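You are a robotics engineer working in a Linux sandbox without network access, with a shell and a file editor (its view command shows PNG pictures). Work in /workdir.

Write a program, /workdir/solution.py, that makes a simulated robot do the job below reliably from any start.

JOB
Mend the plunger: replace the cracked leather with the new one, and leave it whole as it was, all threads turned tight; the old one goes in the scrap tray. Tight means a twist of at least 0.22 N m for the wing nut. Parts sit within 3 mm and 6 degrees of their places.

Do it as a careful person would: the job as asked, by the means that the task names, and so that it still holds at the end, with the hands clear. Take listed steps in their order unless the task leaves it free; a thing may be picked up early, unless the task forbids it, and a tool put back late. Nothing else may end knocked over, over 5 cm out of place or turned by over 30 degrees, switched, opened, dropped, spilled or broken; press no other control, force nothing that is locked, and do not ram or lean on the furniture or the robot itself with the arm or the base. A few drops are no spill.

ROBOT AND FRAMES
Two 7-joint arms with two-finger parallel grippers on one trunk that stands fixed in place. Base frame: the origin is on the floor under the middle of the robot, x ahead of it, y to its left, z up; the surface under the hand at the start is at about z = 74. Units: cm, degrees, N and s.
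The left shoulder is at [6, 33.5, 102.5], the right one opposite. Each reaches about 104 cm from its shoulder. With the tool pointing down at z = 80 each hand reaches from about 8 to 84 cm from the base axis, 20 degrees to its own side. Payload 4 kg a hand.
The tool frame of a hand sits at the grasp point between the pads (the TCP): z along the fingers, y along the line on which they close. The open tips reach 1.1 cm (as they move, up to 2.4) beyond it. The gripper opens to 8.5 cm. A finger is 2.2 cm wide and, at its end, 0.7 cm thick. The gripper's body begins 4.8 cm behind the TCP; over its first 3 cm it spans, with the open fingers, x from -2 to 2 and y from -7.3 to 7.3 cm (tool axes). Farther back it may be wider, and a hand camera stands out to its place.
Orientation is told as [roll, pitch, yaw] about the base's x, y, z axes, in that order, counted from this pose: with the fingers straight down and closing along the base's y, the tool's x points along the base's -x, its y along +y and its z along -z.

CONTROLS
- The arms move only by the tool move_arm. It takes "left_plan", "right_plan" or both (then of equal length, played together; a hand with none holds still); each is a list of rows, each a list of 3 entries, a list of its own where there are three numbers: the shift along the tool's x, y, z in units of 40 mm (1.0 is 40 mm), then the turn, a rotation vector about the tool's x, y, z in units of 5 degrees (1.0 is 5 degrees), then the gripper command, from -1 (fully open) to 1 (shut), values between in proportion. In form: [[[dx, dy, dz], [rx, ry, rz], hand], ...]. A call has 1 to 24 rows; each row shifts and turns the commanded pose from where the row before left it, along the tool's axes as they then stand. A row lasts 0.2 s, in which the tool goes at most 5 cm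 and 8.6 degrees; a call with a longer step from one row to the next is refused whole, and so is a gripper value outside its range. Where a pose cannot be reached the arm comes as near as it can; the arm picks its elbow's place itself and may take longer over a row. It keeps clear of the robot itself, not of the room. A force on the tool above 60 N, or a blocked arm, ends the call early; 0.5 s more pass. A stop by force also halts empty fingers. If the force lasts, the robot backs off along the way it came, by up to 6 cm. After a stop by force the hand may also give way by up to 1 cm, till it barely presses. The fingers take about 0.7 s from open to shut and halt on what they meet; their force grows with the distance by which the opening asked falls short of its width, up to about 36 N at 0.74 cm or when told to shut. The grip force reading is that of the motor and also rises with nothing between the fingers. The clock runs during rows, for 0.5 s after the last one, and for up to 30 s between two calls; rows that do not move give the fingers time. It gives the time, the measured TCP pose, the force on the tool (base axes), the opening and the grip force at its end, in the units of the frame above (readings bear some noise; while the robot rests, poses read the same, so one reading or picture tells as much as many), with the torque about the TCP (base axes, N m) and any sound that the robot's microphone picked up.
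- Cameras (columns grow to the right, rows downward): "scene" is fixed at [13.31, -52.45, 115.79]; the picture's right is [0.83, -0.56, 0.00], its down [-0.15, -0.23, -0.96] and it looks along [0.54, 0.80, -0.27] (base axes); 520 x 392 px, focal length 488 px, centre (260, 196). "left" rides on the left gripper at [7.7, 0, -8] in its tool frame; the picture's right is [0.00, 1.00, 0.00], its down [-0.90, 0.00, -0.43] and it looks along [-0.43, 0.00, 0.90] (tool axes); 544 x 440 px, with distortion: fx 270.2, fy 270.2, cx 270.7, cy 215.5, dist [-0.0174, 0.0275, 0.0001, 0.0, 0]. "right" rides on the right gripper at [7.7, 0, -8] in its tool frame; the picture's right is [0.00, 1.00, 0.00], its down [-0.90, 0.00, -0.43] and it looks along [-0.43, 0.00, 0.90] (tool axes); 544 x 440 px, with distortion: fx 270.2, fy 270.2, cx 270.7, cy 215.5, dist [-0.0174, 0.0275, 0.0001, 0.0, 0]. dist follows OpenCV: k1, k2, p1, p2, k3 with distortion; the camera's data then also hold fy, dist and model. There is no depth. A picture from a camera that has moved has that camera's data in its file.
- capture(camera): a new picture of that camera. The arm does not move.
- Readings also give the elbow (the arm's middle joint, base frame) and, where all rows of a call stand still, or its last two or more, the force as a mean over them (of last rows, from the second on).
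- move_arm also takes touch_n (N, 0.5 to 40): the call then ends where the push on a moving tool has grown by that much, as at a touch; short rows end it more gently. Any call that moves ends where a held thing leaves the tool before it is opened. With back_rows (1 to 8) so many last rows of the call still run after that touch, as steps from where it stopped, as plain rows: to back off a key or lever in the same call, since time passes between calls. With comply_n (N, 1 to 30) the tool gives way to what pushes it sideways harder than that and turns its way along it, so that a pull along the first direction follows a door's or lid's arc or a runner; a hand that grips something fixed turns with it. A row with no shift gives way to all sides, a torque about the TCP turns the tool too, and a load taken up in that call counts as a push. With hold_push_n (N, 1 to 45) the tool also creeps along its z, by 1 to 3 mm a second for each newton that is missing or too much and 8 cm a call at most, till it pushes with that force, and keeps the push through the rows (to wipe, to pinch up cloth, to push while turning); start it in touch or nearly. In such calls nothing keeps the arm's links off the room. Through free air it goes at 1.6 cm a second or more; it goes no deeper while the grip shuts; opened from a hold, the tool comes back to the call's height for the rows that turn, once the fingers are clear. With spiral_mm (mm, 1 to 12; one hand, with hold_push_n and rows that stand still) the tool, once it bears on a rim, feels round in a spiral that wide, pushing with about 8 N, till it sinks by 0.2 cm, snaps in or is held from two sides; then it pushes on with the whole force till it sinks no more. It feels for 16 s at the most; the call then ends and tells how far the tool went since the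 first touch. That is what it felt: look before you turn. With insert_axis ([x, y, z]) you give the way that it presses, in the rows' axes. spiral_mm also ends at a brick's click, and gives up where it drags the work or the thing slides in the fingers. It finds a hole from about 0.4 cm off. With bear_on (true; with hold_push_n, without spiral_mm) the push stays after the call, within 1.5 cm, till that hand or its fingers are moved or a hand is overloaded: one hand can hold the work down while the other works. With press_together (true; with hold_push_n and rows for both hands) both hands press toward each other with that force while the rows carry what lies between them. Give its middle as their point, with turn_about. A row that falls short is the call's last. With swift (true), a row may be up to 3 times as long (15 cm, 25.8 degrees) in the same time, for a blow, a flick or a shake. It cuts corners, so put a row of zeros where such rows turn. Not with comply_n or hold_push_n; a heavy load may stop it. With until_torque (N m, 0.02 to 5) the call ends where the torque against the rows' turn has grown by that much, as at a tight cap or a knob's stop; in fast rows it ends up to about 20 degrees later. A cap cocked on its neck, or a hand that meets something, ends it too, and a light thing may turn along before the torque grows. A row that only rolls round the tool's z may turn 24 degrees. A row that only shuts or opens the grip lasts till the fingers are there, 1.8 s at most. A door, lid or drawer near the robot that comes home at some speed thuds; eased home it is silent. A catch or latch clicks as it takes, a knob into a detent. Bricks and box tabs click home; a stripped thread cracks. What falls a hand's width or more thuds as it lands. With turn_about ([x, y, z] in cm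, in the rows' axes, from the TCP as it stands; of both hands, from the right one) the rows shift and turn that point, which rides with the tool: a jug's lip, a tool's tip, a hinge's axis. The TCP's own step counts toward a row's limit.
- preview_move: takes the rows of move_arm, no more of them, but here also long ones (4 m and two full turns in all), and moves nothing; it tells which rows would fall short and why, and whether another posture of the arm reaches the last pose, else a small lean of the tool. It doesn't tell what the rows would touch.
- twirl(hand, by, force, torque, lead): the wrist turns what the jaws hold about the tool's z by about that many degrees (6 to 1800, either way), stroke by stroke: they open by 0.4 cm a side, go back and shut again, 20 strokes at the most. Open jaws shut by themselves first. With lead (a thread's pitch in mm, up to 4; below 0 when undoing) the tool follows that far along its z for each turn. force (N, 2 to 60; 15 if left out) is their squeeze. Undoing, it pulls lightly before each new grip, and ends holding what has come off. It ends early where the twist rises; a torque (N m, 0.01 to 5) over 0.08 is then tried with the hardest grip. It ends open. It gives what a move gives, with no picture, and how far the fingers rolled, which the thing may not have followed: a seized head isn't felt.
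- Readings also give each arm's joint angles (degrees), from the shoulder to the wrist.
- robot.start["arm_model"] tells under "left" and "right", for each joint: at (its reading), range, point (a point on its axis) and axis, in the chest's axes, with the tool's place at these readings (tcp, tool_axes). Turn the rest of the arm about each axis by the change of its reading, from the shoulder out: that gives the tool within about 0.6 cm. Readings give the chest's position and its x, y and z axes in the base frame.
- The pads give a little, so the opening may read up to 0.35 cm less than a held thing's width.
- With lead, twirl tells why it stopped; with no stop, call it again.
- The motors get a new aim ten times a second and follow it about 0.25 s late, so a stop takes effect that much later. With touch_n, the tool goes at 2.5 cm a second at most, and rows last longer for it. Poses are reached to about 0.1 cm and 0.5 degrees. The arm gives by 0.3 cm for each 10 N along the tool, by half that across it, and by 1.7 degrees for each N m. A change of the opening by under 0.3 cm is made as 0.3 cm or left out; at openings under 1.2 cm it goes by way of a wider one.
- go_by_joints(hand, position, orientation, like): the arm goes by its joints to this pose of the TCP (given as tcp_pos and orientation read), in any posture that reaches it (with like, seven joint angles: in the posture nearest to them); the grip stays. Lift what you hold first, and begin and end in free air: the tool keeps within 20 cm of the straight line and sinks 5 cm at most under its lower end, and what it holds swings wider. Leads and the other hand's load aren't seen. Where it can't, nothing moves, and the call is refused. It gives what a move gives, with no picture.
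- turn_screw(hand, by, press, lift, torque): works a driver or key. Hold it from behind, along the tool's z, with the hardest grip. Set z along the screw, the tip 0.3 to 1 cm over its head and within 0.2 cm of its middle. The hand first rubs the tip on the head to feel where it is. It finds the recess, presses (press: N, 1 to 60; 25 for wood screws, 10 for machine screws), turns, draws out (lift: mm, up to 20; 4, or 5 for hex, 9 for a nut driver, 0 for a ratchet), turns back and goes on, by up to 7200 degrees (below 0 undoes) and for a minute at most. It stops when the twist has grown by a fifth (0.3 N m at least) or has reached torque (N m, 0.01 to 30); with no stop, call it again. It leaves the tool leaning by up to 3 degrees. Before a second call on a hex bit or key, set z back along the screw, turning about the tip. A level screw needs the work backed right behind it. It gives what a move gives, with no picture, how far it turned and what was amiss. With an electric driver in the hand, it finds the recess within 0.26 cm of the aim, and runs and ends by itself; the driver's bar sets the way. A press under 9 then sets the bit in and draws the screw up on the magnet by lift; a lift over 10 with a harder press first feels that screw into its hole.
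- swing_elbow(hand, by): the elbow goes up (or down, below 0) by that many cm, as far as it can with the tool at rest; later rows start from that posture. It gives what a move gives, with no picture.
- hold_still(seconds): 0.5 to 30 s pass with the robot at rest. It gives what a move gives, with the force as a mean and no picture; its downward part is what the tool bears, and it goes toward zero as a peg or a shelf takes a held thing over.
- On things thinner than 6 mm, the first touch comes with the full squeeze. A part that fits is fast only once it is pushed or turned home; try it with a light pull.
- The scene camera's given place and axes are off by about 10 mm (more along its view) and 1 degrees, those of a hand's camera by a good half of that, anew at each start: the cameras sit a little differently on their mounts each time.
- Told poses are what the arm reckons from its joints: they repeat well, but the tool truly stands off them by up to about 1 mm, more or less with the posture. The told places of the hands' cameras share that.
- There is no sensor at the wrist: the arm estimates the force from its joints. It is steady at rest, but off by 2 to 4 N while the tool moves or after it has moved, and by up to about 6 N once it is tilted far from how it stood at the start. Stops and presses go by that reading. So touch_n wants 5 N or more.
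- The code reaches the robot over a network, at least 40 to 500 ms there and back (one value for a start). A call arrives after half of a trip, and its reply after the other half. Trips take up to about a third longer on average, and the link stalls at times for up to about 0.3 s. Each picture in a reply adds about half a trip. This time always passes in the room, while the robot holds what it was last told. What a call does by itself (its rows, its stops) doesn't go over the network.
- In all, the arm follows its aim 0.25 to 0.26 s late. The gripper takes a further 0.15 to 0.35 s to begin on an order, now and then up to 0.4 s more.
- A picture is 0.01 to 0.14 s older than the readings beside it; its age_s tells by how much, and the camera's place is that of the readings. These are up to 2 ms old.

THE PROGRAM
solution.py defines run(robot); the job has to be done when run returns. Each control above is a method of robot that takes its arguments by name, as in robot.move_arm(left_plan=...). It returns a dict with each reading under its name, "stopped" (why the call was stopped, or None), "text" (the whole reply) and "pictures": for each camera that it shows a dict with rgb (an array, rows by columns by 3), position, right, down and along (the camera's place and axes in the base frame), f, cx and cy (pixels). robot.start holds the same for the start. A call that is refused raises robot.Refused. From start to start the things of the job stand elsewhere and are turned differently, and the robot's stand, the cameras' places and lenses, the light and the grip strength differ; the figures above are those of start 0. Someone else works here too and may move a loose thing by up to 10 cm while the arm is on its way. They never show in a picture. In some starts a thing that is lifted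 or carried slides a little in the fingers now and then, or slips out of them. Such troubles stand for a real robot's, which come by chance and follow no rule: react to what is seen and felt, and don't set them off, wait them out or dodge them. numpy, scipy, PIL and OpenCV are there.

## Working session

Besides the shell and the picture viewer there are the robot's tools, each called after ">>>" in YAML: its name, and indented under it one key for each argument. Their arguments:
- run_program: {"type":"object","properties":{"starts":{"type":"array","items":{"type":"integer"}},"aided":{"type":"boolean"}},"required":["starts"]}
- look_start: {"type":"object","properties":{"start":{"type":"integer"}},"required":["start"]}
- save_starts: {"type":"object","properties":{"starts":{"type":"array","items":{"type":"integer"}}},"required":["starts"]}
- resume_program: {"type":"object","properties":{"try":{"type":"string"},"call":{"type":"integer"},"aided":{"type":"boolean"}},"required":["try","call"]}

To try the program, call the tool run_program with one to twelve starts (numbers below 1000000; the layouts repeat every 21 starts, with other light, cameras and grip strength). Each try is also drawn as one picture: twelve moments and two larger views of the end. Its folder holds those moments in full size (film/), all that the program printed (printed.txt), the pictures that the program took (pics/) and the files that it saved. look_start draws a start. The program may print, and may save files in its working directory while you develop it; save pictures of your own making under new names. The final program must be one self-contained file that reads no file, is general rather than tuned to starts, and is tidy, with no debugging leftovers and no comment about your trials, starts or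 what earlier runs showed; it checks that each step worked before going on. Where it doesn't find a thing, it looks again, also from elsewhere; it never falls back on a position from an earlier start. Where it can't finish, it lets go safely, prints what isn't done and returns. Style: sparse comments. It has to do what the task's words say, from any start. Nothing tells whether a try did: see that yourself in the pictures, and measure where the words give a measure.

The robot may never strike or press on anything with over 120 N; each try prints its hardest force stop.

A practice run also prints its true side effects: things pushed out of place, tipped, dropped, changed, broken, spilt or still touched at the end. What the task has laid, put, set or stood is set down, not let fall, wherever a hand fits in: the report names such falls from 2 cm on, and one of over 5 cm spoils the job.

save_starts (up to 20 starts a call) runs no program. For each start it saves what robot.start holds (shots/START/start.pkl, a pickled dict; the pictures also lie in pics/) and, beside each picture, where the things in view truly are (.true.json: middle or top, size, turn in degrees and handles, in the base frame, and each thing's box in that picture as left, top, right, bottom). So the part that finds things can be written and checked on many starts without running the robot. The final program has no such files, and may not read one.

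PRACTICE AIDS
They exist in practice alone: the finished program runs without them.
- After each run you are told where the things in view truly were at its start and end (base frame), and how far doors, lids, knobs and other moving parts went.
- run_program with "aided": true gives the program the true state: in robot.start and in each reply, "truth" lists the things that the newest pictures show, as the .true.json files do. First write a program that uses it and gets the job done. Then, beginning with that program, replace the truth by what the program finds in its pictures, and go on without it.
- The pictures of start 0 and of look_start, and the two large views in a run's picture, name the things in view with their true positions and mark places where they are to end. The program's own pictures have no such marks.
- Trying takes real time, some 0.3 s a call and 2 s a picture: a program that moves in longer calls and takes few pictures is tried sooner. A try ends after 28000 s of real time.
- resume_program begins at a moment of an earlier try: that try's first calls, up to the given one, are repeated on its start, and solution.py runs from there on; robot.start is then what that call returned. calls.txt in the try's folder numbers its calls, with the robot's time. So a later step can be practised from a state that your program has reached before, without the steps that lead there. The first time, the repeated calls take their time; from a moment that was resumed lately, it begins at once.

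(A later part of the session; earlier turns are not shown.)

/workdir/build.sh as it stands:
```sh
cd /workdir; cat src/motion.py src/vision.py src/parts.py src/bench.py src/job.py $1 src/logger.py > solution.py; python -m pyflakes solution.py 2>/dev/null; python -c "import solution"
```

```bash
cd /workdir && cat src/vision.py src/parts.py src/bench.py src/logger.py chk.py
```

```text
# ---------------------------------------------------------------- seeing

CELL = 0.25


def sample(image, pixels):
    pixels = np.asarray(pixels, np.float32)
    flat = pixels.reshape(-1, pixels.shape[-2], 2)
    values = cv2.remap(image, flat, None, cv2.INTER_LINEAR, borderMode=cv2.BORDER_REPLICATE)
    return values.reshape(pixels.shape[:-1] + image.shape[2:])


def blur(image, sigma):
    return cv2.GaussianBlur(image, (0, 0), sigma)


def ramp(value, low, high):
    return np.clip((value - low) / (high - low), 0, 1)


def offsets_within(*halves, step=0.1):
    return grid(*(np.linspace(-h, h, 1 + 2 * round(h / step)) for h in halves)).reshape(-1, 3)


class View:
    """A picture from a hand camera, its colours taken relative to the table's."""

    def __init__(self, arm, picture):
        self.arm, self.lens = arm, picture
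        self.frame = np.array([picture["right"], picture["down"], picture["along"]], float)
        rgb = picture["rgb"].astype(np.float32)
        self.clear = self.beside_gripper(rgb.shape[:2])
        upper = rgb[:len(rgb) * 2 // 3:4, ::4].reshape(-1, 3)
        self.image = blur(rgb / np.median(upper, axis=0).astype(np.float32), 0.7)
        self.slopes = [cv2.Sobel(self.image, -1, *order, scale=1 / 8) for order in ((1, 0), (0, 1))]
        red, green, blue = np.log(self.image + 0.05).transpose(2, 0, 1)
        detail = blur(abs(blur(green, 0.7) - blur(green, 1.8)), 2.5)
        self.looks = np.dstack([green, red - green, green - blue, detail / np.median(detail)])
        self.grain = float(np.median(np.linalg.norm(np.dstack(self.slopes)[::4, ::4], axis=2)))

    @property
    def eye(self):
        return np.array(self.lens["position"], float) + self.arm.mount[:3] @ self.frame

    def project(self, points):
        local = (points - self.eye) @ (turned(self.arm.mount[3:]) @ self.frame).T
        depth = np.maximum(local[..., 2], 0.5)
        x, y = local[..., 0] / depth, local[..., 1] / depth
        k1, k2, p1, p2, k3 = self.lens.get("dist", np.zeros(5))
        r2 = np.minimum(x * x + y * y, 3.0)
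        gain = 1 + r2 * (k1 + r2 * (k2 + r2 * k3)) + 2 * (p1 * y + p2 * x)
        return np.stack([self.lens["cx"] + self.lens["f"] * (x * gain + p2 * r2),
                         self.lens["cy"] + self.lens.get("fy", self.lens["f"]) * (y * gain + p1 * r2)], -1)

    def beside_gripper(self, size):
        """1 where the picture shows the room, 0 at its border and on the gripper."""
        half, tip = self.arm.width / 2, tip_reach(self.arm.width)
        boxes = [([-1.1, 1.1], [half - 0.1, half + 0.8], [tip - 3.9, tip]),
                 ([-0.8, 0.8], [half + 0.5, half + 1.5], [tip - 5.5, tip - 0.6]),
                 ([-1.9, 1.9], [half, half + 2.6], [-6.5, tip - 4.8]),
                 ([-1.9, 1.9], [0.0, 6.0], [-7.0, -4.8])]
        mask = np.zeros(size, np.float32)
        mask[4:-4, 4:-4] = 1
        for box in boxes:
            for side in (1, -1):
                corners = self.arm.pos + (grid(*box).reshape(-1, 3) * [1, side, 1]) @ self.arm.axes.T
                cv2.fillConvexPoly(mask, cv2.convexHull(self.project(corners).astype(np.int32)), 0)
        return mask

    def tinted(self, tint):
        low, high = np.array(tint, float).T
        return (cv2.inRange(self.looks, low, high) > 0) * self.clear

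    def share(self, tint, points):
        """What part of these points shows in that tint."""
        return float(sample(self.tinted(tint), self.project(points)).mean())

    def chart(self, tint, centre, half):
        """That tint as a map of the level plane through centre, with the place of each cell."""
        steps = np.arange(-half, half, CELL)
        places = centre + grid(steps, steps, [0])[:, :, 0]
        return sample(self.tinted(tint), self.project(places)), places

    def blobs(self, tint, radius, centre, half):
        """Middles of the round patches of that tint and size near centre, the plainest first."""
        chart, places = self.chart(tint, centre, half + 2 * radius)
        response = blur(chart, 0.55 * radius / CELL) - blur(chart, 1.1 * radius / CELL)
        peaks = (response == cv2.dilate(response, np.ones((5, 5), np.uint8))) & (response > 0.1)
        peaks &= np.linalg.norm(places - centre, axis=2) < half
        return places[peaks][np.argsort(-response[peaks])]

    def rectangles(self, tint, centre, half):
        """The large patches of that tint near centre: middle, short and long side, heading of the short one."""
        chart, places = self.chart(tint, centre, half)
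        count, labels = cv2.connectedComponents((blur(chart, 1) > 0.5).astype(np.uint8))
        for patch in (places[labels == k][:, :2] for k in range(1, count)):
            if len(patch) * CELL ** 2 > 25:
                middle, sides, angle = cv2.minAreaRect(patch.astype(np.float32))
                yield np.array(middle), np.sort(sides), wrap(angle + 90 * (sides[0] > sides[1]), 180)

    def agreement(self, shape, pos, axes, offsets=np.zeros((1, 3))):
        """For each offset of the pose, how well the picture bears out the shape's edges: 0 not at all, 1 fully."""
        points, tangents = shape.shown(self, pos, axes)
        if len(points) < 20:
            return np.zeros(len(offsets))
        points = pos + points @ axes.T
        nx, ny = self.trace(points, tangents @ axes.T)[1].T[..., None].astype(np.float32)
        pixels = self.project(offsets[:, None] + points)
        gx, gy = (sample(slope, pixels) for slope in self.slopes)
        across, along = ((gx * nx + gy * ny) ** 2).sum(-1), ((gx * ny - gy * nx) ** 2).sum(-1)
        return np.mean((across - along) / (across + along + (2.5 * self.grain) ** 2), axis=1)

    def search(self, shape, poses, offsets, spread):
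        """Tries each pose at all offsets and refines the likeliest; the best one's agreement, position and axes."""
        scores = np.array([self.agreement(shape, pos, axes, offsets) for pos, axes in poses])
        return best(self.refine(shape, poses[k][0] + offsets[scores[k].argmax()], poses[k][1], spread)
                    for k in np.argsort(-scores.max(1))[:4])

    def refine(self, shape, pos, axes, spread, reaches=(3, 2)):
        """Fits a nearly right pose, which may be off by spread: three shifts and three turns."""
        def place(change):
            return pos + change[:3], turned(change[3:]) @ axes
        pose = place(align([(self, shape)], place, np.zeros(6), np.maximum(spread, 0.002), reaches))
        return (self.agreement(shape, *pose)[0], *pose)

    def trace(self, points, tangents):
        """Where edge points show, and the directions across their edges."""
        pixels = self.project(points)
        along = self.project(points + 0.02 * tangents) - pixels
        return pixels, along[..., ::-1] * [1, -1] / (np.linalg.norm(along, axis=-1, keepdims=True) + 1e-9)

    def edges_near(self, pixels, normals, reach, tint=None):
        """The best edge across each pixel: its distance, and its contrast against the grain."""
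        steps = np.arange(-reach - 1.5, reach + 1.6, 0.5)
        lines = pixels[:, None] + steps[:, None] * normals[:, None]
        aside = (normals[:, ::-1] * [1, -1])[:, None]
        image = blur(self.tinted(tint), 1) if tint else self.image
        strips = np.atleast_3d(sum(sample(image, lines + k * aside) for k in (-1.5, 0, 1.5))) / 3
        slope = np.linalg.norm(strips[:, 4:] - strips[:, :-4], axis=2) / 2 / self.grain
        before, here, after = slope[:, :-2], slope[:, 1:-1], slope[:, 2:]
        peaks = here * (here > before) * (here >= after)
        top = np.arange(len(pixels)), np.argmax(peaks / (1 + (1.5 * steps[3:-3] / reach) ** 2), axis=1)
        nudge = (after - before)[top] / np.maximum((2 * here - before - after)[top], 1e-6) / 4
        return steps[3:-3][top[1]] + np.clip(nudge, -0.25, 0.25), peaks[top]


def ring(radius, height):
    angles = np.linspace(0, 2 * np.pi, 25 if radius < 1.5 else 61)
    return np.stack([radius * np.cos(angles), radius * np.sin(angles), np.full_like(angles, height)], -1)


def chain(corners, step):
    corners = np.array(corners, float)
    legs = [np.linspace(a, b, int(length(b - a) / step) + 2)[:-1] for a, b in zip(corners, corners[1:])]
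    return np.vstack(legs + [corners[-1:]])


def lathe(profile, cell=0.025):
    """The test for lying inside a turned body with this outline of (radius, height)."""
    corners = (np.array(profile) / cell).round().astype(np.int32) + 1
    body = cv2.fillPoly(np.zeros(corners.max(0)[::-1] + 2, np.uint8), [corners], 1)
    body = cv2.erode(body, np.ones((3, 3), np.uint8)) > 0

    def inside(x, y, z):
        cells = [np.clip(v / cell + 1.5, 0, n - 1).astype(int) for v, n in zip((z, np.hypot(x, y)), body.shape)]
        return body[tuple(cells)]
    return inside


class Shape:
    """A thing's sharp edges, and a test for its inside to tell which of them are hidden."""

    def __init__(self, edges, inside):
        self.points = np.vstack([(e[1:] + e[:-1]) / 2 for e in edges])
        steps = np.vstack([np.diff(e, axis=0) for e in edges])
        self.tangents = steps / np.linalg.norm(steps, axis=1, keepdims=True)
        self.inside = inside

    def resting(self, place, axes):
        """Its pose when it lies on that place, turned like that."""
        points = self.points @ axes.T
        return place - point((points.min(0) + points.max(0)) / 2, points[:, 2].min()), axes

    def shown(self, view, pos, axes):
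        """The edge points and tangents, in the thing's own frame, that this view can see."""
        rays = (view.eye - pos) @ axes - self.points
        rays /= np.linalg.norm(rays, axis=1, keepdims=True)
        way = self.points[:, None] + np.geomspace(0.05, 20, 90)[:, None] * rays[:, None]
        keep = ~self.inside(*way.transpose(2, 0, 1)).any(1)
        keep &= sample(view.clear, view.project(pos + self.points @ axes.T)) > 0.9
        return self.points[keep], self.tangents[keep]


def align(sights, place, start, spread, reaches, tint=None):
    """Fits parameters so that the shapes' edges lie on those in the pictures.

    sights are (view, shape) pairs, place turns the parameters into a pose, spread is how far each may be off.
    """
    values = start = np.array(start, float)
    spread = np.array(spread, float)
    for reach in reaches:
        pos, axes = place(values)
        pairs = []
        for view, shape in sights:
            points, tangents = shape.shown(view, pos, axes)
            if len(points) < 8:
                continue
            pixels, normals = view.trace(pos + points @ axes.T, tangents @ axes.T)
            shift, contrast = view.edges_near(pixels, normals, reach, tint)
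            pairs.append((view, points, pixels + shift[:, None] * normals, normals, ramp(contrast, 1.0, 2.5)))
        if not pairs:
            break

        def misses(trial):
            pos, axes = place(trial)
            return np.concatenate([((view.project(pos + points @ axes.T) - found) * normals).sum(1)
                                   for view, points, found, normals, _ in pairs])

        weights = np.concatenate([pair[-1] for pair in pairs])
        trust = weights
        for scale in (reach, reach / 2, reach / 4):
            values = least_squares(lambda v: np.r_[trust * misses(v), 2 * (v - start) / spread],
                                   values, method="lm", x_scale=spread, max_nfev=5 * (len(values) + 1)).x
            trust = weights / np.sqrt(1 + (2 * misses(values) / scale) ** 2)
    return values


# ---------------------------------------------------------------- the things of the job

def turned_shape(profile, edges):
    return Shape([ring(*profile[k]) for k in edges], lathe(profile))


def plate_shape():
    column = lathe([(0, 0), (3.2, 0), (3.2, 11.1), (2.9, 13.2), (0, 13.2)])
    corners = PLATE_SIZE / 2 * [(1, 1), (-1, 1), (-1, -1), (1, -1), (1, 1)]

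    def inside(x, y, z):
        return column(x, y, z) | ((abs(x) < corners[0, 0]) & (abs(y) < corners[0, 1]) & (z < PLATE_TOP))
    return Shape([chain([point(c, z) for c in corners], 0.4) for z in (0, PLATE_TOP)], inside)


def nut_shape(half=0.18):
    hub = [(0.55, 0), (0.95, 0), (0.78, 1.06), (0.43, 1.06), (0.4, 0.15)]
    wing = [(0.9, 0.23), (1.1, 0.28), (1.95, 1.26), (1.95, 2.05), (1.65, 2.3), (1.17, 2.0), (0.75, 1.1)]
    in_hub, in_wing = lathe(hub), lathe(wing)
    edges = [ring(*corner) for corner in hub[:4]]
    edges += [chain([(face, side * r, h) for r, h in wing], 0.2) for face in (-half, half) for side in (-1, 1)]
    return Shape(edges, lambda x, y, z: in_hub(x, y, z) | (in_wing(0, y, z) & (abs(x) < half)))


@dataclass(eq=False)
class Part:
    name: str
    shape: Shape
    tint: list
    patch: tuple  # radius and height of a ring on it that shows the tint
    match: float  # the agreement from which it counts as seen
    lies: list    # tilts, and rolls about its own axis, at which it can lie on a flat top
    seat: float   # height of its foot over the table when it is on the plunger
    width: float  # where it is gripped when it stands upright
    bite: float   # height of the finger tips over its foot then
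    waist: float  # height of its widest place, where it is gripped otherwise

    @property
    def hang(self):
        """How far its foot lies under the TCP."""
        return self.bite + tip_reach(self.width)

    @property
    def radius(self):
        return np.hypot(*self.shape.points[:, :2].T).max()

    def grasp(self, foot, axes, tool):
        """For it at this pose and a hand turned like that: where the TCP goes, and the width between the pads."""
        height, width = (self.bite + 0.8, self.width) if tilt(axes[:, 2]) < 3 else (self.waist, 2 * self.radius)
        tips = foot + height * axes[:, 2] + 0.8 * tool[:, 2]
        tips[2] = max(tips[2], foot[2] + np.min(self.shape.points @ axes[2]) + 0.12 + 1.1 * abs(tool[2, 0]))
        return tips - tip_reach(width) * tool[:, 2], width


# Ranges of log brightness, log red/green and log green/blue against the table, and of fine detail.
ANY = (-999, 999)
BLUE = [ANY, (-2, -0.2), (-2, -0.18), ANY]
RED = [ANY, (0.55, 3), (-0.4, 0.3), ANY]
TAN = [(-1.2, 1), (0.17, 0.5), (0.22, 0.6), ANY]
BRASS = [ANY, (0, 0.5), (0.62, 4), ANY]
WHITE = [(0.18, 3), (-0.25, 0.12), (-0.25, 0.15), ANY]
DARK = [(-3, -0.45), (-0.02, 0.3), (-0.12, 0.22), ANY]
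STEEL = [ANY, (-0.15, 0.06), (-0.18, 0.15), (3, 999)]
BARE = [(-0.6, 0.4), (-0.12, 0.12), (-0.12, 0.12), (0, 5)]

PLATE_SIZE, PLATE_TOP = np.array([9.0, 12.0]), 0.6
TRAY_SIZE = np.array([11.0, 13.0])
TRAY_FLOOR, TRAY_RIM = 0.4, 2.5
ROD_TOP = 14.05
LEAD = 0.125
THREAD_START = 21  # the wings' yaw as the nut goes on, counted from that of the tight nut
STRADDLE = 2.2  # the opening at which the fingers pass beside the nut's hub
TIGHT = 0.5  # well over the 0.22 N m asked, as the arm only estimates its torque

PLATE = plate_shape()
CROWN = turned_shape([(0, 12.25), (2.6, 12.25), (2.6, 13.0), (0.95, 13.1), (0.78, 14.1), (0, 14.1)], [1, 2, 4])
CUP = turned_shape([(0.45, 0), (2.65, 0), (2.85, 1.6), (2.53, 1.6), (2.35, 0.4), (0.45, 0.38)], [0, 1, 2, 3, 5])
FLANGED = turned_shape([(0.45, 0), (2.28, 0), (2.28, 0.48), (1.19, 0.68), (1.19, 2.27), (0.45, 2.27)], range(6))
WASHER = turned_shape([(0.46, 0), (2.6, 0.06), (2.6, 0.82), (2.5, 0.9), (0.46, 0.8)], [1, 2, 4])

UPRIGHT, FLIPPED = (0, 0), (180, 0)
NUT_LIES = [UPRIGHT, (101, -13), (101, 13), (116, 0), FLIPPED]

NUT = Part("wing nut", nut_shape(), STEEL, (0.6, 1.0), 0.28, NUT_LIES, 13.1, 4.0, 0.48, 1.65)
DISC = Part("guide disc", WASHER, WHITE, (1.8, 0.8), 0.55, [UPRIGHT], 12.2, 5.2, 0.12, 0.45)
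FOLLOWER = Part("follower", FLANGED, BRASS, (1.7, 0.6), 0.45, [UPRIGHT, (121, 0), FLIPPED], 9.9, 2.4, 1.3, 0.3)
OLD = Part("cracked leather", CUP, DARK, (1.8, 0.7), 0.45, [UPRIGHT, FLIPPED], 9.5, 5.6, 0.15, 0.9)
NEW = Part("new leather", CUP, TAN, (1.8, 0.7), 0.5, [UPRIGHT, FLIPPED], 9.5, 5.6, 0.15, 0.9)


# ---------------------------------------------------------------- what is known of the bench

class Bench:
    """Where things stand, and how to find them in a view."""

    def __init__(self):
        self.table = 74.0
        self.rod, self.plate_yaw = None, 0.0
        self.tray, self.tray_yaw = None, 0.0
        self.lying = {}
        self.blocked = []  # places that proved not to be free
        self.decoys = []  # places where something was mistaken for the nut

    def at(self, xy, height):
        return point(xy, self.table + height)

    def spot_plunger(self, view, near, half):
        """Notes the blue plate that has the plunger's lower leather over it."""
        def place(v):
            return v[:3], turned(v[3] * UP)
        top = 0.4
        for middle, _, yaw in view.rectangles(BLUE, self.at(near, PLATE_TOP), half):
            for guess in (yaw, yaw + 90):
                fit = align([(view, PLATE)], place, [*middle, self.table, guess], [3, 3, 1, 20], [12, 6, 3], BLUE)
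                score = view.agreement(PLATE, *place(fit))[0]
                if score > top and view.share(TAN, fit[:3] + ring(2.7, 7.0)) > 0.15:
                    top, self.rod, self.plate_yaw = score, fit[:2], fit[3]
        return top > 0.4

    def calibrate(self, arm, views, doubt):
        """Fits the camera's mount and the plunger's place, which may be off by doubt, to these views."""
        def place(v):
            arm.mount = v[3:]
            return self.at(v, 0), turned(v[2] * UP)
        spread = [doubt, doubt, 4 * doubt] + [0.7] * 6
        sights = [(view, shape) for view in views for shape in (PLATE, CROWN)]
        fit = align(sights[::2], place, [*self.rod, self.plate_yaw, *np.zeros(6)], spread, [25, 12, 6], BLUE)
        fit = align(sights, place, fit, spread, [8, 4, 2, 2])
        if np.median([view.agreement(shape, *place(fit))[0] for view, shape in sights[1::2]]) < 0.5:
            arm.mount = np.zeros(6)
            raise Trouble(f"the {arm.side} camera's views of the plunger do not agree")
        self.rod, self.plate_yaw = fit[:2], fit[2]

    def spot_tray(self, view):
        for middle, sides, yaw in view.rectangles(RED, self.at(view.arm.pos, TRAY_RIM), 30):
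            if np.all(abs(sides - TRAY_SIZE) < 1.5):
                self.tray, self.tray_yaw = middle, yaw
                return True
        return False

    def in_tray(self, xy):
        return self.tray is not None and self.box_gap(self.at(xy, 0), self.tray, self.tray_yaw, TRAY_SIZE, 0, 1) <= 0

    def floor(self, xy):
        """The point on which a part would stand there."""
        on_plate = self.box_gap(self.at(xy, 0), self.rod, self.plate_yaw, PLATE_SIZE, 0, 1) <= 0
        return self.at(xy, PLATE_TOP if on_plate else TRAY_FLOOR if self.in_tray(xy) else 0.0)

    def fits_at(self, view, part, xy):
        """The ways in which the part may lie about there, each with its agreement; the odd ones count for less."""
        shape, floor = part.shape, self.floor(xy)
        propped = [] if part is NUT else [(abs(lie[0] - 20), 0) for lie in part.lies if lie in (UPRIGHT, FLIPPED)]
        for angle, roll in part.lies + propped:
            yaws = range(0, 360, 10) if angle % 180 else range(0, 180, 6) if part is NUT else [0]
            poses = [shape.resting(floor, stance(yaw, -angle) @ stance(roll)) for yaw in yaws]
            spin = 10 * (len(yaws) > 1)
            score, *pose = view.search(shape, poses, offsets_within(1.3, 1.3, 0, step=0.13), [1, 1, 0, 0, 0, spin])
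            if (angle, roll) in part.lies:
                yield score - 0.05 * bool(angle), *pose
            if propped:
                score, *pose = view.refine(shape, *pose, [1, 1, 1, 10, 10, spin], [6, 4, 2])
                yield score - 0.15, *pose

    def looks_like(self, view, part, foot, axes):
        """Steel has no colour of its own: away from where it was left, the nut has to stand out plainly."""
        middle = foot + axes[:, 2]
        if part is NUT and length(middle[:2] - self.lying.get(NUT, self.rod)) > 2:
            return view.share(STEEL, foot + NUT.shape.points @ axes.T) - view.share(STEEL, middle + ring(3.2, 0)) > 0.68
        return view.share(part.tint, foot + ring(*part.patch) @ axes.T) > 0.45

    def spot(self, view, part, near, half, last=None):
        """The pose of this part where it lies loose near that place, or None; last is how it was seen before."""
        fits = [(part.match, None, None)]
        if last and 3 < tilt(last[1][:, 2]) < 177:
            fits.append(view.refine(part.shape, *last, [0.4, 0.4, 0.3, 4, 4, 4], [6, 4, 2]))
        for middle in view.blobs(part.tint, part.patch[0] + 0.9, self.at(near, part.patch[1]), half)[:6]:
            if any(length((middle - decoy)[:2]) < 2.5 for decoy in self.decoys):
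                continue
            if part is not NUT or sum(view.share(ground, middle + ring(3.5, 0)) for ground in (BARE, BLUE)) > 0.45:
                fits += [fit for fit in self.fits_at(view, part, middle) if self.looks_like(view, part, *fit[1:])]
            if best(fits)[0] > part.match + 0.15:
                break
        _, foot, axes = best(fits)
        if foot is None:
            return None
        self.lying[part] = (foot + axes[:, 2])[:2]
        if part is NUT:
            return foot, axes
        angle = tilt(axes[:, 2])
        return foot, stance(heading(-axes[:, 2]), -angle) if 6 < angle < 174 else stance(0, 180 * (angle > 90))

    def spot_on_rod(self, view, part):
        """The pose of this part if it is the topmost on the rod, or None."""
        rises, yaws = (np.arange(-0.1, 1.2, 0.2), range(0, 180, 6)) if part is NUT else ([0, 0.3], [0])
        poses = [(self.at(self.rod, part.seat + rise), turned(yaw * UP)) for rise in rises for yaw in yaws]
        spread = [0.03, 0.03, 0.3, 0, 0, 5 * (part is NUT)]
        score, foot, axes = view.search(part.shape, poses, offsets_within(0.1, 0.1, 0.1), spread)
        if score > max(part.match, 0.38) and view.share(part.tint, foot + ring(*part.patch)) > 0.6:
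            sight = foot - view.eye
            return foot + sight * ((self.rod - foot[:2]) @ sight[:2]) / (sight[:2] @ sight[:2]), axes
        return None

    def box_gap(self, points, middle, yaw, size, rounding, height):
        """Distance of the points from an upright box with rounded corners that stands on the table."""
        local = (points - self.at(middle, 0)) @ turned(yaw * UP)
        beside = np.linalg.norm(np.maximum(abs(local[..., :2]) - np.divide(size, 2), 0), axis=-1) - rounding
        return np.hypot(np.maximum(beside, 0), np.maximum(local[..., 2] - height, 0))

    def gap(self, points, but=None):
        """Distance of the points from the nearest thing on the table."""
        boxes = [(self.rod, self.plate_yaw, PLATE_SIZE, 0, 1.2), (self.rod, self.plate_yaw, (0, 1.5), 3.0, 15.4)]
        if self.tray is not None:
            boxes.append((self.tray, self.tray_yaw, TRAY_SIZE, 0, TRAY_RIM))
        boxes += [(xy, 0, 0, part.radius, 2.3) for part, xy in self.lying.items() if part is not but]
        return np.min([self.box_gap(points, *box) for box in boxes], axis=0)

    def room(self, pos, axes, opening, but):
        """How far a hand at this pose, taken as a bunch of balls, keeps from everything but that part."""
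        half, tip = opening / 2, tip_reach(opening)
        balls = np.array([(0.6, half + 0.4, tip - 0.5, 0.5), (-0.6, half + 0.4, tip - 0.5, 0.5),
                          (0, half + 0.6, tip - 2.5, 1.1), (0, half + 1.3, -5.5, 2.1),
                          (0, 0, -9, 4.3), (0, 0, -15, 4.8), (7.7, 2, -9.5, 3.0)])
        balls = np.vstack([balls, balls * [1, -1, 1, 1]])
        return np.min(self.gap(pos + balls[:, :3] @ axes.T, but) - balls[:, 3])

    def free_spot(self, arms, part=None, aside=0.0):
        """A place between the robot and the plunger with room all round, well within reach of these arms.

        aside draws it to the left, or to the right if below 0.
        """
        ways = grid(np.arange(-26, -5.9), np.arange(-26, 26.1), [0]).reshape(-1, 3)
        spots, distances = self.at(self.rod, 0) + ways, np.linalg.norm(ways, axis=1)
        slack = np.min([arm.slack(spots + 19 * UP) for arm in arms], axis=0)
        merit = 8 * np.minimum(self.gap(spots, part), 7.5) + 3 * np.minimum(slack, 9)
        merit -= distances + 0.2 * abs(ways[:, 1]) - aside * ways[:, 1]
        directions = ways[:, :2] / distances[:, None]
        for xy in self.lying.values():  # so that no part is carried over another
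            merit += 25 * np.minimum(np.linalg.norm(directions - unit(xy - self.rod), axis=1), 0.5)
        for xy in self.blocked:
            merit -= 50 * (np.linalg.norm(spots[:, :2] - xy, axis=1) < 8)
        return spots[merit.argmax(), :2]


import pickle as _pk, traceback as _tb, sys as _sys, time as _time
np.set_printoptions(suppress=True,precision=2,linewidth=200)
_L=[None]
_N=[]; _print=print
def note(*a): _N.append(' '.join(map(str,[_L[0].n if _L[0] else '',*[round(float(x),2) if isinstance(x,(float,np.floating)) else x for x in a]])))
def print(*a): note('!!',*a); _print(_L[0].n if _L[0] else '',*a)
class _Log:
    def __init__(s, robot):
        s.r=robot; s.start=robot.start; s.Refused=robot.Refused; s.now=dict(robot.start); s.pics=[]; s.calls=[]; s.n=0
    def __getattr__(s,name):
        def f(**kw):
            fr=_sys._getframe(1); st=[]
            while fr is not None and fr.f_code.co_name!='run':
                st.append(fr.f_code.co_name); fr=fr.f_back
            out=getattr(s.r,name)(**kw); s.n+=1
            tag='/'.join(st[::-1][1:])
            if name=='capture':
                s.pics.append(dict(n=s.n,tag=tag,note=getattr(s,'_note',None) if '_note' in s.__dict__ else None,cam=kw['camera'],pic=out['pictures'][kw['camera']],mount=getattr(_sys._getframe(1).f_locals.get('self'),'mount',None),truth=out.get('truth'),now={k:v for k,v in s.now.items() if k not in('pictures','truth','text')}))
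            elif name!='preview_move':
                s.now.update(out); side='left' if 'left_plan' in kw or kw.get('hand')=='left' else 'right'
                s.calls.append(dict(n=s.n,tag=tag,side=side,opts={k:v for k,v in kw.items() if 'plan' not in k},**{k:v for k,v in out.items() if k!='pictures'}))
            return out
        return f
_run=run; _run.__code__=_run.__code__.replace(co_name="main")
def run(robot):
    L=_L[0]=_Log(robot)
    try: _run(L)
    except Exception as e: print('CRASH',repr(e),[(f.name,f.lineno) for f in _tb.extract_tb(e.__traceback__)][1:])
    open('notes.txt','w').write('\n'.join(_N)+'\n')
    _pk.dump(dict(start=robot.start,pics=L.pics,calls=L.calls),open('log.pkl','wb'))
from dev import *
for r in sys.argv[1:]:
    r=os.path.basename(r); L=load(r); C=L['calls']; last={}
    for c in C:
        for n in ('wing nut','nylon guide disc','plunger follower','cracked leather','new leather'):
            t=truth(c,n) if 'truth' in c else None
            if t: last[n]=t
    T=[c for c in C if 'tighten' in c['tag'] and 'turn_nut' in c['tag']]
    F=max((length(c[c['side']+'_ft_force']),c['n'],c['tag'].split('/')[-3]) for c in C)
    snd={x for c in C for x in c['text'].split('\n') if 'heard' in x}
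    print(r,[(t['centre'][2],t['tilt']) for t in last.values()],'yaw',last and last['wing nut']['yaw'],'tq',[c[c['side']+'_moment'][2] for c in T[-5:]],'F%.0f'%F[0],F[1:],snd or '')
```

```bash
cd /workdir && sh build.sh && wc -l solution.py && cat calls.py curve.py
```

```text
1376 solution.py
import pickle,sys,numpy as np
np.set_printoptions(suppress=True,precision=2,linewidth=200)
L=pickle.load(open(f'runs/{sys.argv[1]}/log.pkl','rb'))
a,b=int(sys.argv[2]),int(sys.argv[3]); nm=sys.argv[4] if len(sys.argv)>4 else None
for c in L['calls']:
    if a<=c['n']<=b:
        s=c['side']; ex=[x[:150] for x in c['text'].split('\n') if not x.startswith(('left_','right_','t:','chest','right joints','left joints','stops so'))]
        ex=[x.replace('the force on the tool changed by as much as was asked; the commanded pose now lies on the row\'s line, as far along as','touch')[:90] for x in ex]
        tr=[(t['centre'],t['yaw'],t['tilt']) for t in c.get('truth') or [] if nm and nm in t['name'] and not (t['name']=='new leather' and abs(t['centre'][2]-81.3)<.1 and t['tilt']>175)]
        print(c['n'],c['t'],s[0],'/'.join(c['tag'].split('/')[-4:-1]),c[s+'_tcp_pos'],c[s+'_orientation'],'F',c[s+'_ft_force'],'w',c[s+'_width'],c[s+'_joint angles'] if nm=='J' else '',*ex,*tr)
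from dev import *
rows=[]
for r in sys.argv[1:]:
    r=os.path.basename(r); C=[c for c in load(r)['calls'] if 'tighten' in c['tag'] and 'turn_nut' in c['tag']]
    y=np.array([truth(c,'wing nut')['yaw'] for c in C]); m=np.array([c['right_moment'][2] for c in C]); rel=np.array([wrap(a+90-c['right_orientation'][2],180) for a,c in zip(y,C)])
    k=[i for i in range(len(C)) if i>=len(C)-10 and -130<y[i]<10]; base=np.median([m[i] for i in k if y[i]>-35])
    print(r[4:],'g%.0f'%C[-1]['right_grasp_force'],'b%.2f'%base,*[f"{y[i]:.0f}:{m[i]-base:.2f}{'S' if C[i]['stopped'] else ''}{'(%d)'%rel[i] if abs(rel[i])>2.5 else ''}" for i in k if y[i]<-35])
```

>>> run_program:
  starts: [22,23,29,30,33,38,39,40]
  aided: true

```text
start 22: the program ran to its end; ended at 774 s after 448 calls; force stops 0; side effects: none; picture: runs/040_start22/film.png
truly, at the start (base frame, cm): new leather middle [58.0, -10.0, 81.3], turned -90.0 degrees; plunger spacer middle [58.0, -10.0, 82.8], turned -90.0 degrees; new leather middle [62.3, -22.9, 74.8], turned 67.0 degrees; plunger follower middle [58.0, -10.0, 85.0], turned -90.0 degrees; nylon guide disc middle [58.0, -10.0, 86.6], turned -90.0 degrees; wing nut middle [58.0, -10.0, 88.2], turned -90.0 degrees; cracked leather middle [58.0, -10.0, 84.3], turned -90.0 degrees; scrap top [59.0, 17.0, 74.4], turned -90.0 degrees
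truly, at the end (base frame, cm): new leather middle [58.0, -10.0, 81.3], turned -90.0 degrees; plunger spacer middle [58.0, -10.0, 82.8], turned -90.0 degrees; new leather middle [58.0, -10.0, 84.3], turned 76.0 degrees; plunger follower middle [58.0, -9.9, 85.0], turned -85.0 degrees; nylon guide disc middle [58.0, -10.0, 86.6], turned -99.0 degrees; wing nut middle [58.0, -10.0, 88.2], turned -94.0 degrees; cracked leather middle [59.3, 16.8, 75.2], turned -93.0 degrees; scrap top [59.0, 17.0, 74.4], turned -90.0 degrees; scrap tray middle [59.0, 17.0, 75.2], turned -90.0 degrees
447 The plunger is mended and the cracked leather is in the scrap tray.

start 23: the program ran to its end; ended at 849 s after 502 calls; force stops 0; side effects: none; picture: runs/040_start23/film.png
truly, at the start (base frame, cm): new leather middle [68.0, -10.0, 81.3], turned -90.0 degrees; plunger spacer middle [68.0, -10.0, 82.8], turned -90.0 degrees; new leather middle [63.4, -33.5, 74.8], turned -40.0 degrees; plunger follower middle [68.0, -10.0, 85.0], turned -90.0 degrees; nylon guide disc middle [68.0, -10.0, 86.6], turned -90.0 degrees; wing nut middle [68.0, -10.0, 88.2], turned -90.0 degrees; cracked leather middle [68.0, -10.0, 84.3], turned -90.0 degrees; scrap top [69.0, 17.0, 74.4], turned -90.0 degrees
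truly, at the end (base frame, cm): new leather middle [68.0, -10.0, 81.3], turned -90.0 degrees; plunger spacer middle [68.0, -10.0, 82.8], turned -90.0 degrees; new leather middle [68.0, -10.0, 84.3], turned -19.0 degrees; plunger follower middle [68.0, -10.0, 85.0], turned -76.0 degrees; nylon guide disc middle [68.0, -10.0, 86.6], turned -87.0 degrees; wing nut middle [68.0, -10.0, 88.2], turned -102.0 degrees; cracked leather middle [69.0, 17.6, 75.2], turned -76.0 degrees; scrap top [69.0, 17.0, 74.4], turned -90.0 degrees
214 Setback: the new leather has slid in the fingers.
250 Setback: the follower slipped out of the fingers.
461 Setback: the hand was stopped while it turned the wing nut.
501 The plunger is mended and the cracked leather is in the scrap tray.

start 29: the program ran to its end; ended at 865 s after 479 calls; force stops 0; side effects: none; picture: runs/040_start29/film.png
truly, at the start (base frame, cm): new leather middle [68.0, -10.0, 81.3], turned -90.0 degrees; plunger spacer middle [68.0, -10.0, 82.8], turned -90.0 degrees; new leather middle [63.4, -22.3, 74.8], turned 84.0 degrees; plunger follower middle [68.0, -10.0, 85.0], turned -90.0 degrees; nylon guide disc middle [68.0, -10.0, 86.6], turned -90.0 degrees; wing nut middle [68.0, -10.0, 88.2], turned -90.0 degrees; cracked leather middle [68.0, -10.0, 84.3], turned -90.0 degrees; scrap top [69.0, 17.0, 74.4], turned -90.0 degrees
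truly, at the end (base frame, cm): new leather middle [68.1, -10.0, 81.3], turned -90.0 degrees; plunger spacer middle [68.1, -10.0, 82.8], turned -90.0 degrees; new leather middle [68.0, -9.9, 84.3], turned 94.0 degrees; plunger follower middle [68.1, -10.0, 85.0], turned -75.0 degrees; nylon guide disc middle [68.0, -9.9, 86.6], turned -91.0 degrees; wing nut middle [68.0, -10.0, 88.2], turned -99.0 degrees; cracked leather middle [68.8, 17.1, 75.2], turned -80.0 degrees; scrap top [69.0, 17.0, 74.4], turned -90.0 degrees
220 Setback: the new leather has slid in the fingers.
254 Setback: the follower slipped out of the fingers.
478 The plunger is mended and the cracked leather is in the scrap tray.

start 30: the program ran to its end; ended at 958 s after 447 calls; force stops 0; side effects: none; picture: runs/040_start30/film.png
truly, at the start (base frame, cm): new leather middle [63.0, 5.0, 81.3], turned -90.0 degrees; plunger spacer middle [63.0, 5.0, 82.8], turned -90.0 degrees; new leather middle [62.4, -10.8, 74.8], turned 99.0 degrees; plunger follower middle [63.0, 5.0, 85.0], turned -90.0 degrees; nylon guide disc middle [63.0, 5.0, 86.6], turned -90.0 degrees; wing nut middle [63.0, 5.0, 88.2], turned -90.0 degrees; cracked leather middle [63.0, 5.0, 84.3], turned -90.0 degrees; scrap top [64.0, 32.0, 74.4], turned -90.0 degrees; scrap tray middle [64.0, 32.0, 75.2], turned -90.0 degrees
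truly, at the end (base frame, cm): new leather middle [63.0, 5.0, 81.3], turned -90.0 degrees; plunger spacer middle [63.0, 5.0, 82.8], turned -90.0 degrees; new leather middle [63.1, 5.0, 84.3], turned 98.0 degrees; plunger follower middle [63.0, 5.0, 85.0], turned -90.0 degrees; nylon guide disc middle [63.0, 5.0, 86.6], turned -91.0 degrees; wing nut middle [63.0, 5.0, 88.2], turned -94.0 degrees; cracked leather middle [64.0, 32.0, 75.2], turned -70.0 degrees; scrap top [64.0, 32.0, 74.4], turned -90.0 degrees; scrap tray middle [64.0, 32.0, 75.2], turned -90.0 degrees
446 The plunger is mended and the cracked leather is in the scrap tray.

start 33: the program ran to its end; ended at 849 s after 467 calls; force stops 0; side effects: none; picture: runs/040_start33/film.png
truly, at the start (base frame, cm): new leather middle [58.0, -5.0, 81.3], turned -90.0 degrees; plunger spacer middle [58.0, -5.0, 82.8], turned -90.0 degrees; new leather middle [62.5, -15.2, 74.8], turned 151.0 degrees; plunger follower middle [58.0, -5.0, 85.0], turned -90.0 degrees; nylon guide disc middle [58.0, -5.0, 86.6], turned -90.0 degrees; wing nut middle [58.0, -5.0, 88.2], turned -90.0 degrees; cracked leather middle [58.0, -5.0, 84.3], turned -90.0 degrees; scrap top [59.0, 22.0, 74.4], turned -90.0 degrees
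truly, at the end (base frame, cm): new leather middle [57.9, -5.0, 81.3], turned -91.0 degrees; plunger spacer middle [57.9, -5.0, 82.8], turned -91.0 degrees; new leather middle [58.0, -5.0, 84.3], turned 1.0 degrees; plunger follower middle [58.0, -4.9, 85.0], turned -84.0 degrees; nylon guide disc middle [58.0, -4.9, 86.6], turned -83.0 degrees; wing nut middle [58.0, -5.0, 88.2], turned -107.0 degrees; cracked leather middle [59.1, 22.0, 75.2], turned -80.0 degrees; scrap top [59.0, 22.0, 74.4], turned -90.0 degrees; scrap tray middle [59.0, 22.0, 75.2], turned -90.0 degrees
427 Setback: the hand was stopped while it turned the wing nut.
466 The plunger is mended and the cracked leather is in the scrap tray.

start 38: the program ran to its end; ended at 826 s after 437 calls; force stops 0; side effects: none; picture: runs/040_start38/film.png
truly, at the start (base frame, cm): new leather middle [63.0, 0.0, 81.3], turned -90.0 degrees; plunger spacer middle [63.0, 0.0, 82.8], turned -90.0 degrees; new leather middle [66.0, -17.4, 74.8], turned -72.0 degrees; plunger follower middle [63.0, 0.0, 85.0], turned -90.0 degrees; nylon guide disc middle [63.0, 0.0, 86.6], turned -90.0 degrees; wing nut middle [63.0, 0.0, 88.2], turned -90.0 degrees; cracked leather middle [63.0, 0.0, 84.3], turned -90.0 degrees; scrap top [64.0, 27.0, 74.4], turned -90.0 degrees; scrap tray middle [64.0, 27.0, 75.2], turned -90.0 degrees
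truly, at the end (base frame, cm): new leather middle [63.0, 0.0, 81.3], turned -90.0 degrees; plunger spacer middle [63.0, 0.0, 82.8], turned -90.0 degrees; new leather middle [63.0, 0.0, 84.3], turned -62.0 degrees; plunger follower middle [63.1, 0.0, 85.0], turned -89.0 degrees; nylon guide disc middle [63.0, 0.1, 86.6], turned -87.0 degrees; wing nut middle [63.0, 0.0, 88.2], turned -90.0 degrees; cracked leather middle [64.0, 27.1, 75.2], turned -73.0 degrees; scrap top [64.0, 27.0, 74.4], turned -90.0 degrees; scrap tray middle [64.0, 27.0, 75.2], turned -90.0 degrees
436 The plunger is mended and the cracked leather is in the scrap tray.

start 39: the program ran to its end; ended at 864 s after 469 calls; force stops 0; side effects: none; picture: runs/040_start39/film.png
truly, at the start (base frame, cm): new leather middle [58.0, -15.0, 81.3], turned -90.0 degrees; plunger spacer middle [58.0, -15.0, 82.8], turned -90.0 degrees; new leather middle [59.0, -35.8, 74.8], turned 27.0 degrees; plunger follower middle [58.0, -15.0, 85.0], turned -90.0 degrees; nylon guide disc middle [58.0, -15.0, 86.6], turned -90.0 degrees; wing nut middle [58.0, -15.0, 88.2], turned -90.0 degrees; cracked leather middle [58.0, -15.0, 84.3], turned -90.0 degrees; scrap top [59.0, 12.0, 74.4], turned -90.0 degrees; scrap tray middle [59.0, 12.0, 75.2], turned -90.0 degrees
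truly, at the end (base frame, cm): new leather middle [58.0, -15.0, 81.3], turned -90.0 degrees; plunger spacer middle [58.0, -15.0, 82.8], turned -90.0 degrees; new leather middle [58.0, -15.0, 84.3], turned 48.0 degrees; plunger follower middle [58.0, -15.0, 85.0], turned -90.0 degrees; nylon guide disc middle [58.0, -14.9, 86.6], turned -91.0 degrees; wing nut middle [58.0, -15.0, 88.2], turned -107.0 degrees; cracked leather middle [59.0, 11.9, 75.2], turned -89.0 degrees; scrap top [59.0, 12.0, 74.4], turned -90.0 degrees
429 Setback: the hand was stopped while it turned the wing nut.
468 The plunger is mended and the cracked leather is in the scrap tray.

start 40: the program ran to its end; ended at 742 s after 425 calls; force stops 0; side effects: none; picture: runs/040_start40/film.png
truly, at the start (base frame, cm): new leather middle [58.0, 5.0, 81.3], turned -90.0 degrees; plunger spacer middle [58.0, 5.0, 82.8], turned -90.0 degrees; new leather middle [41.2, 3.0, 74.8], turned 174.0 degrees; plunger follower middle [58.0, 5.0, 85.0], turned -90.0 degrees; nylon guide disc middle [58.0, 5.0, 86.6], turned -90.0 degrees; wing nut middle [58.0, 5.0, 88.2], turned -90.0 degrees; cracked leather middle [58.0, 5.0, 84.3], turned -90.0 degrees; scrap top [59.0, 32.0, 74.4], turned -90.0 degrees
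truly, at the end (base frame, cm): new leather middle [58.0, 5.0, 81.3], turned -90.0 degrees; plunger spacer middle [58.0, 5.0, 82.8], turned -90.0 degrees; new leather middle [58.0, 5.0, 84.3], turned 174.0 degrees; plunger follower middle [58.0, 5.0, 85.0], turned -93.0 degrees; nylon guide disc middle [58.1, 5.0, 86.6], turned -114.0 degrees; wing nut middle [58.0, 5.0, 88.2], turned -94.0 degrees; cracked leather middle [58.9, 31.9, 75.2], turned -73.0 degrees; scrap top [59.0, 32.0, 74.4], turned -90.0 degrees; scrap tray middle [59.0, 32.0, 75.2], turned -90.0 degrees
424 The plunger is mended and the cracked leather is in the scrap tray.
```

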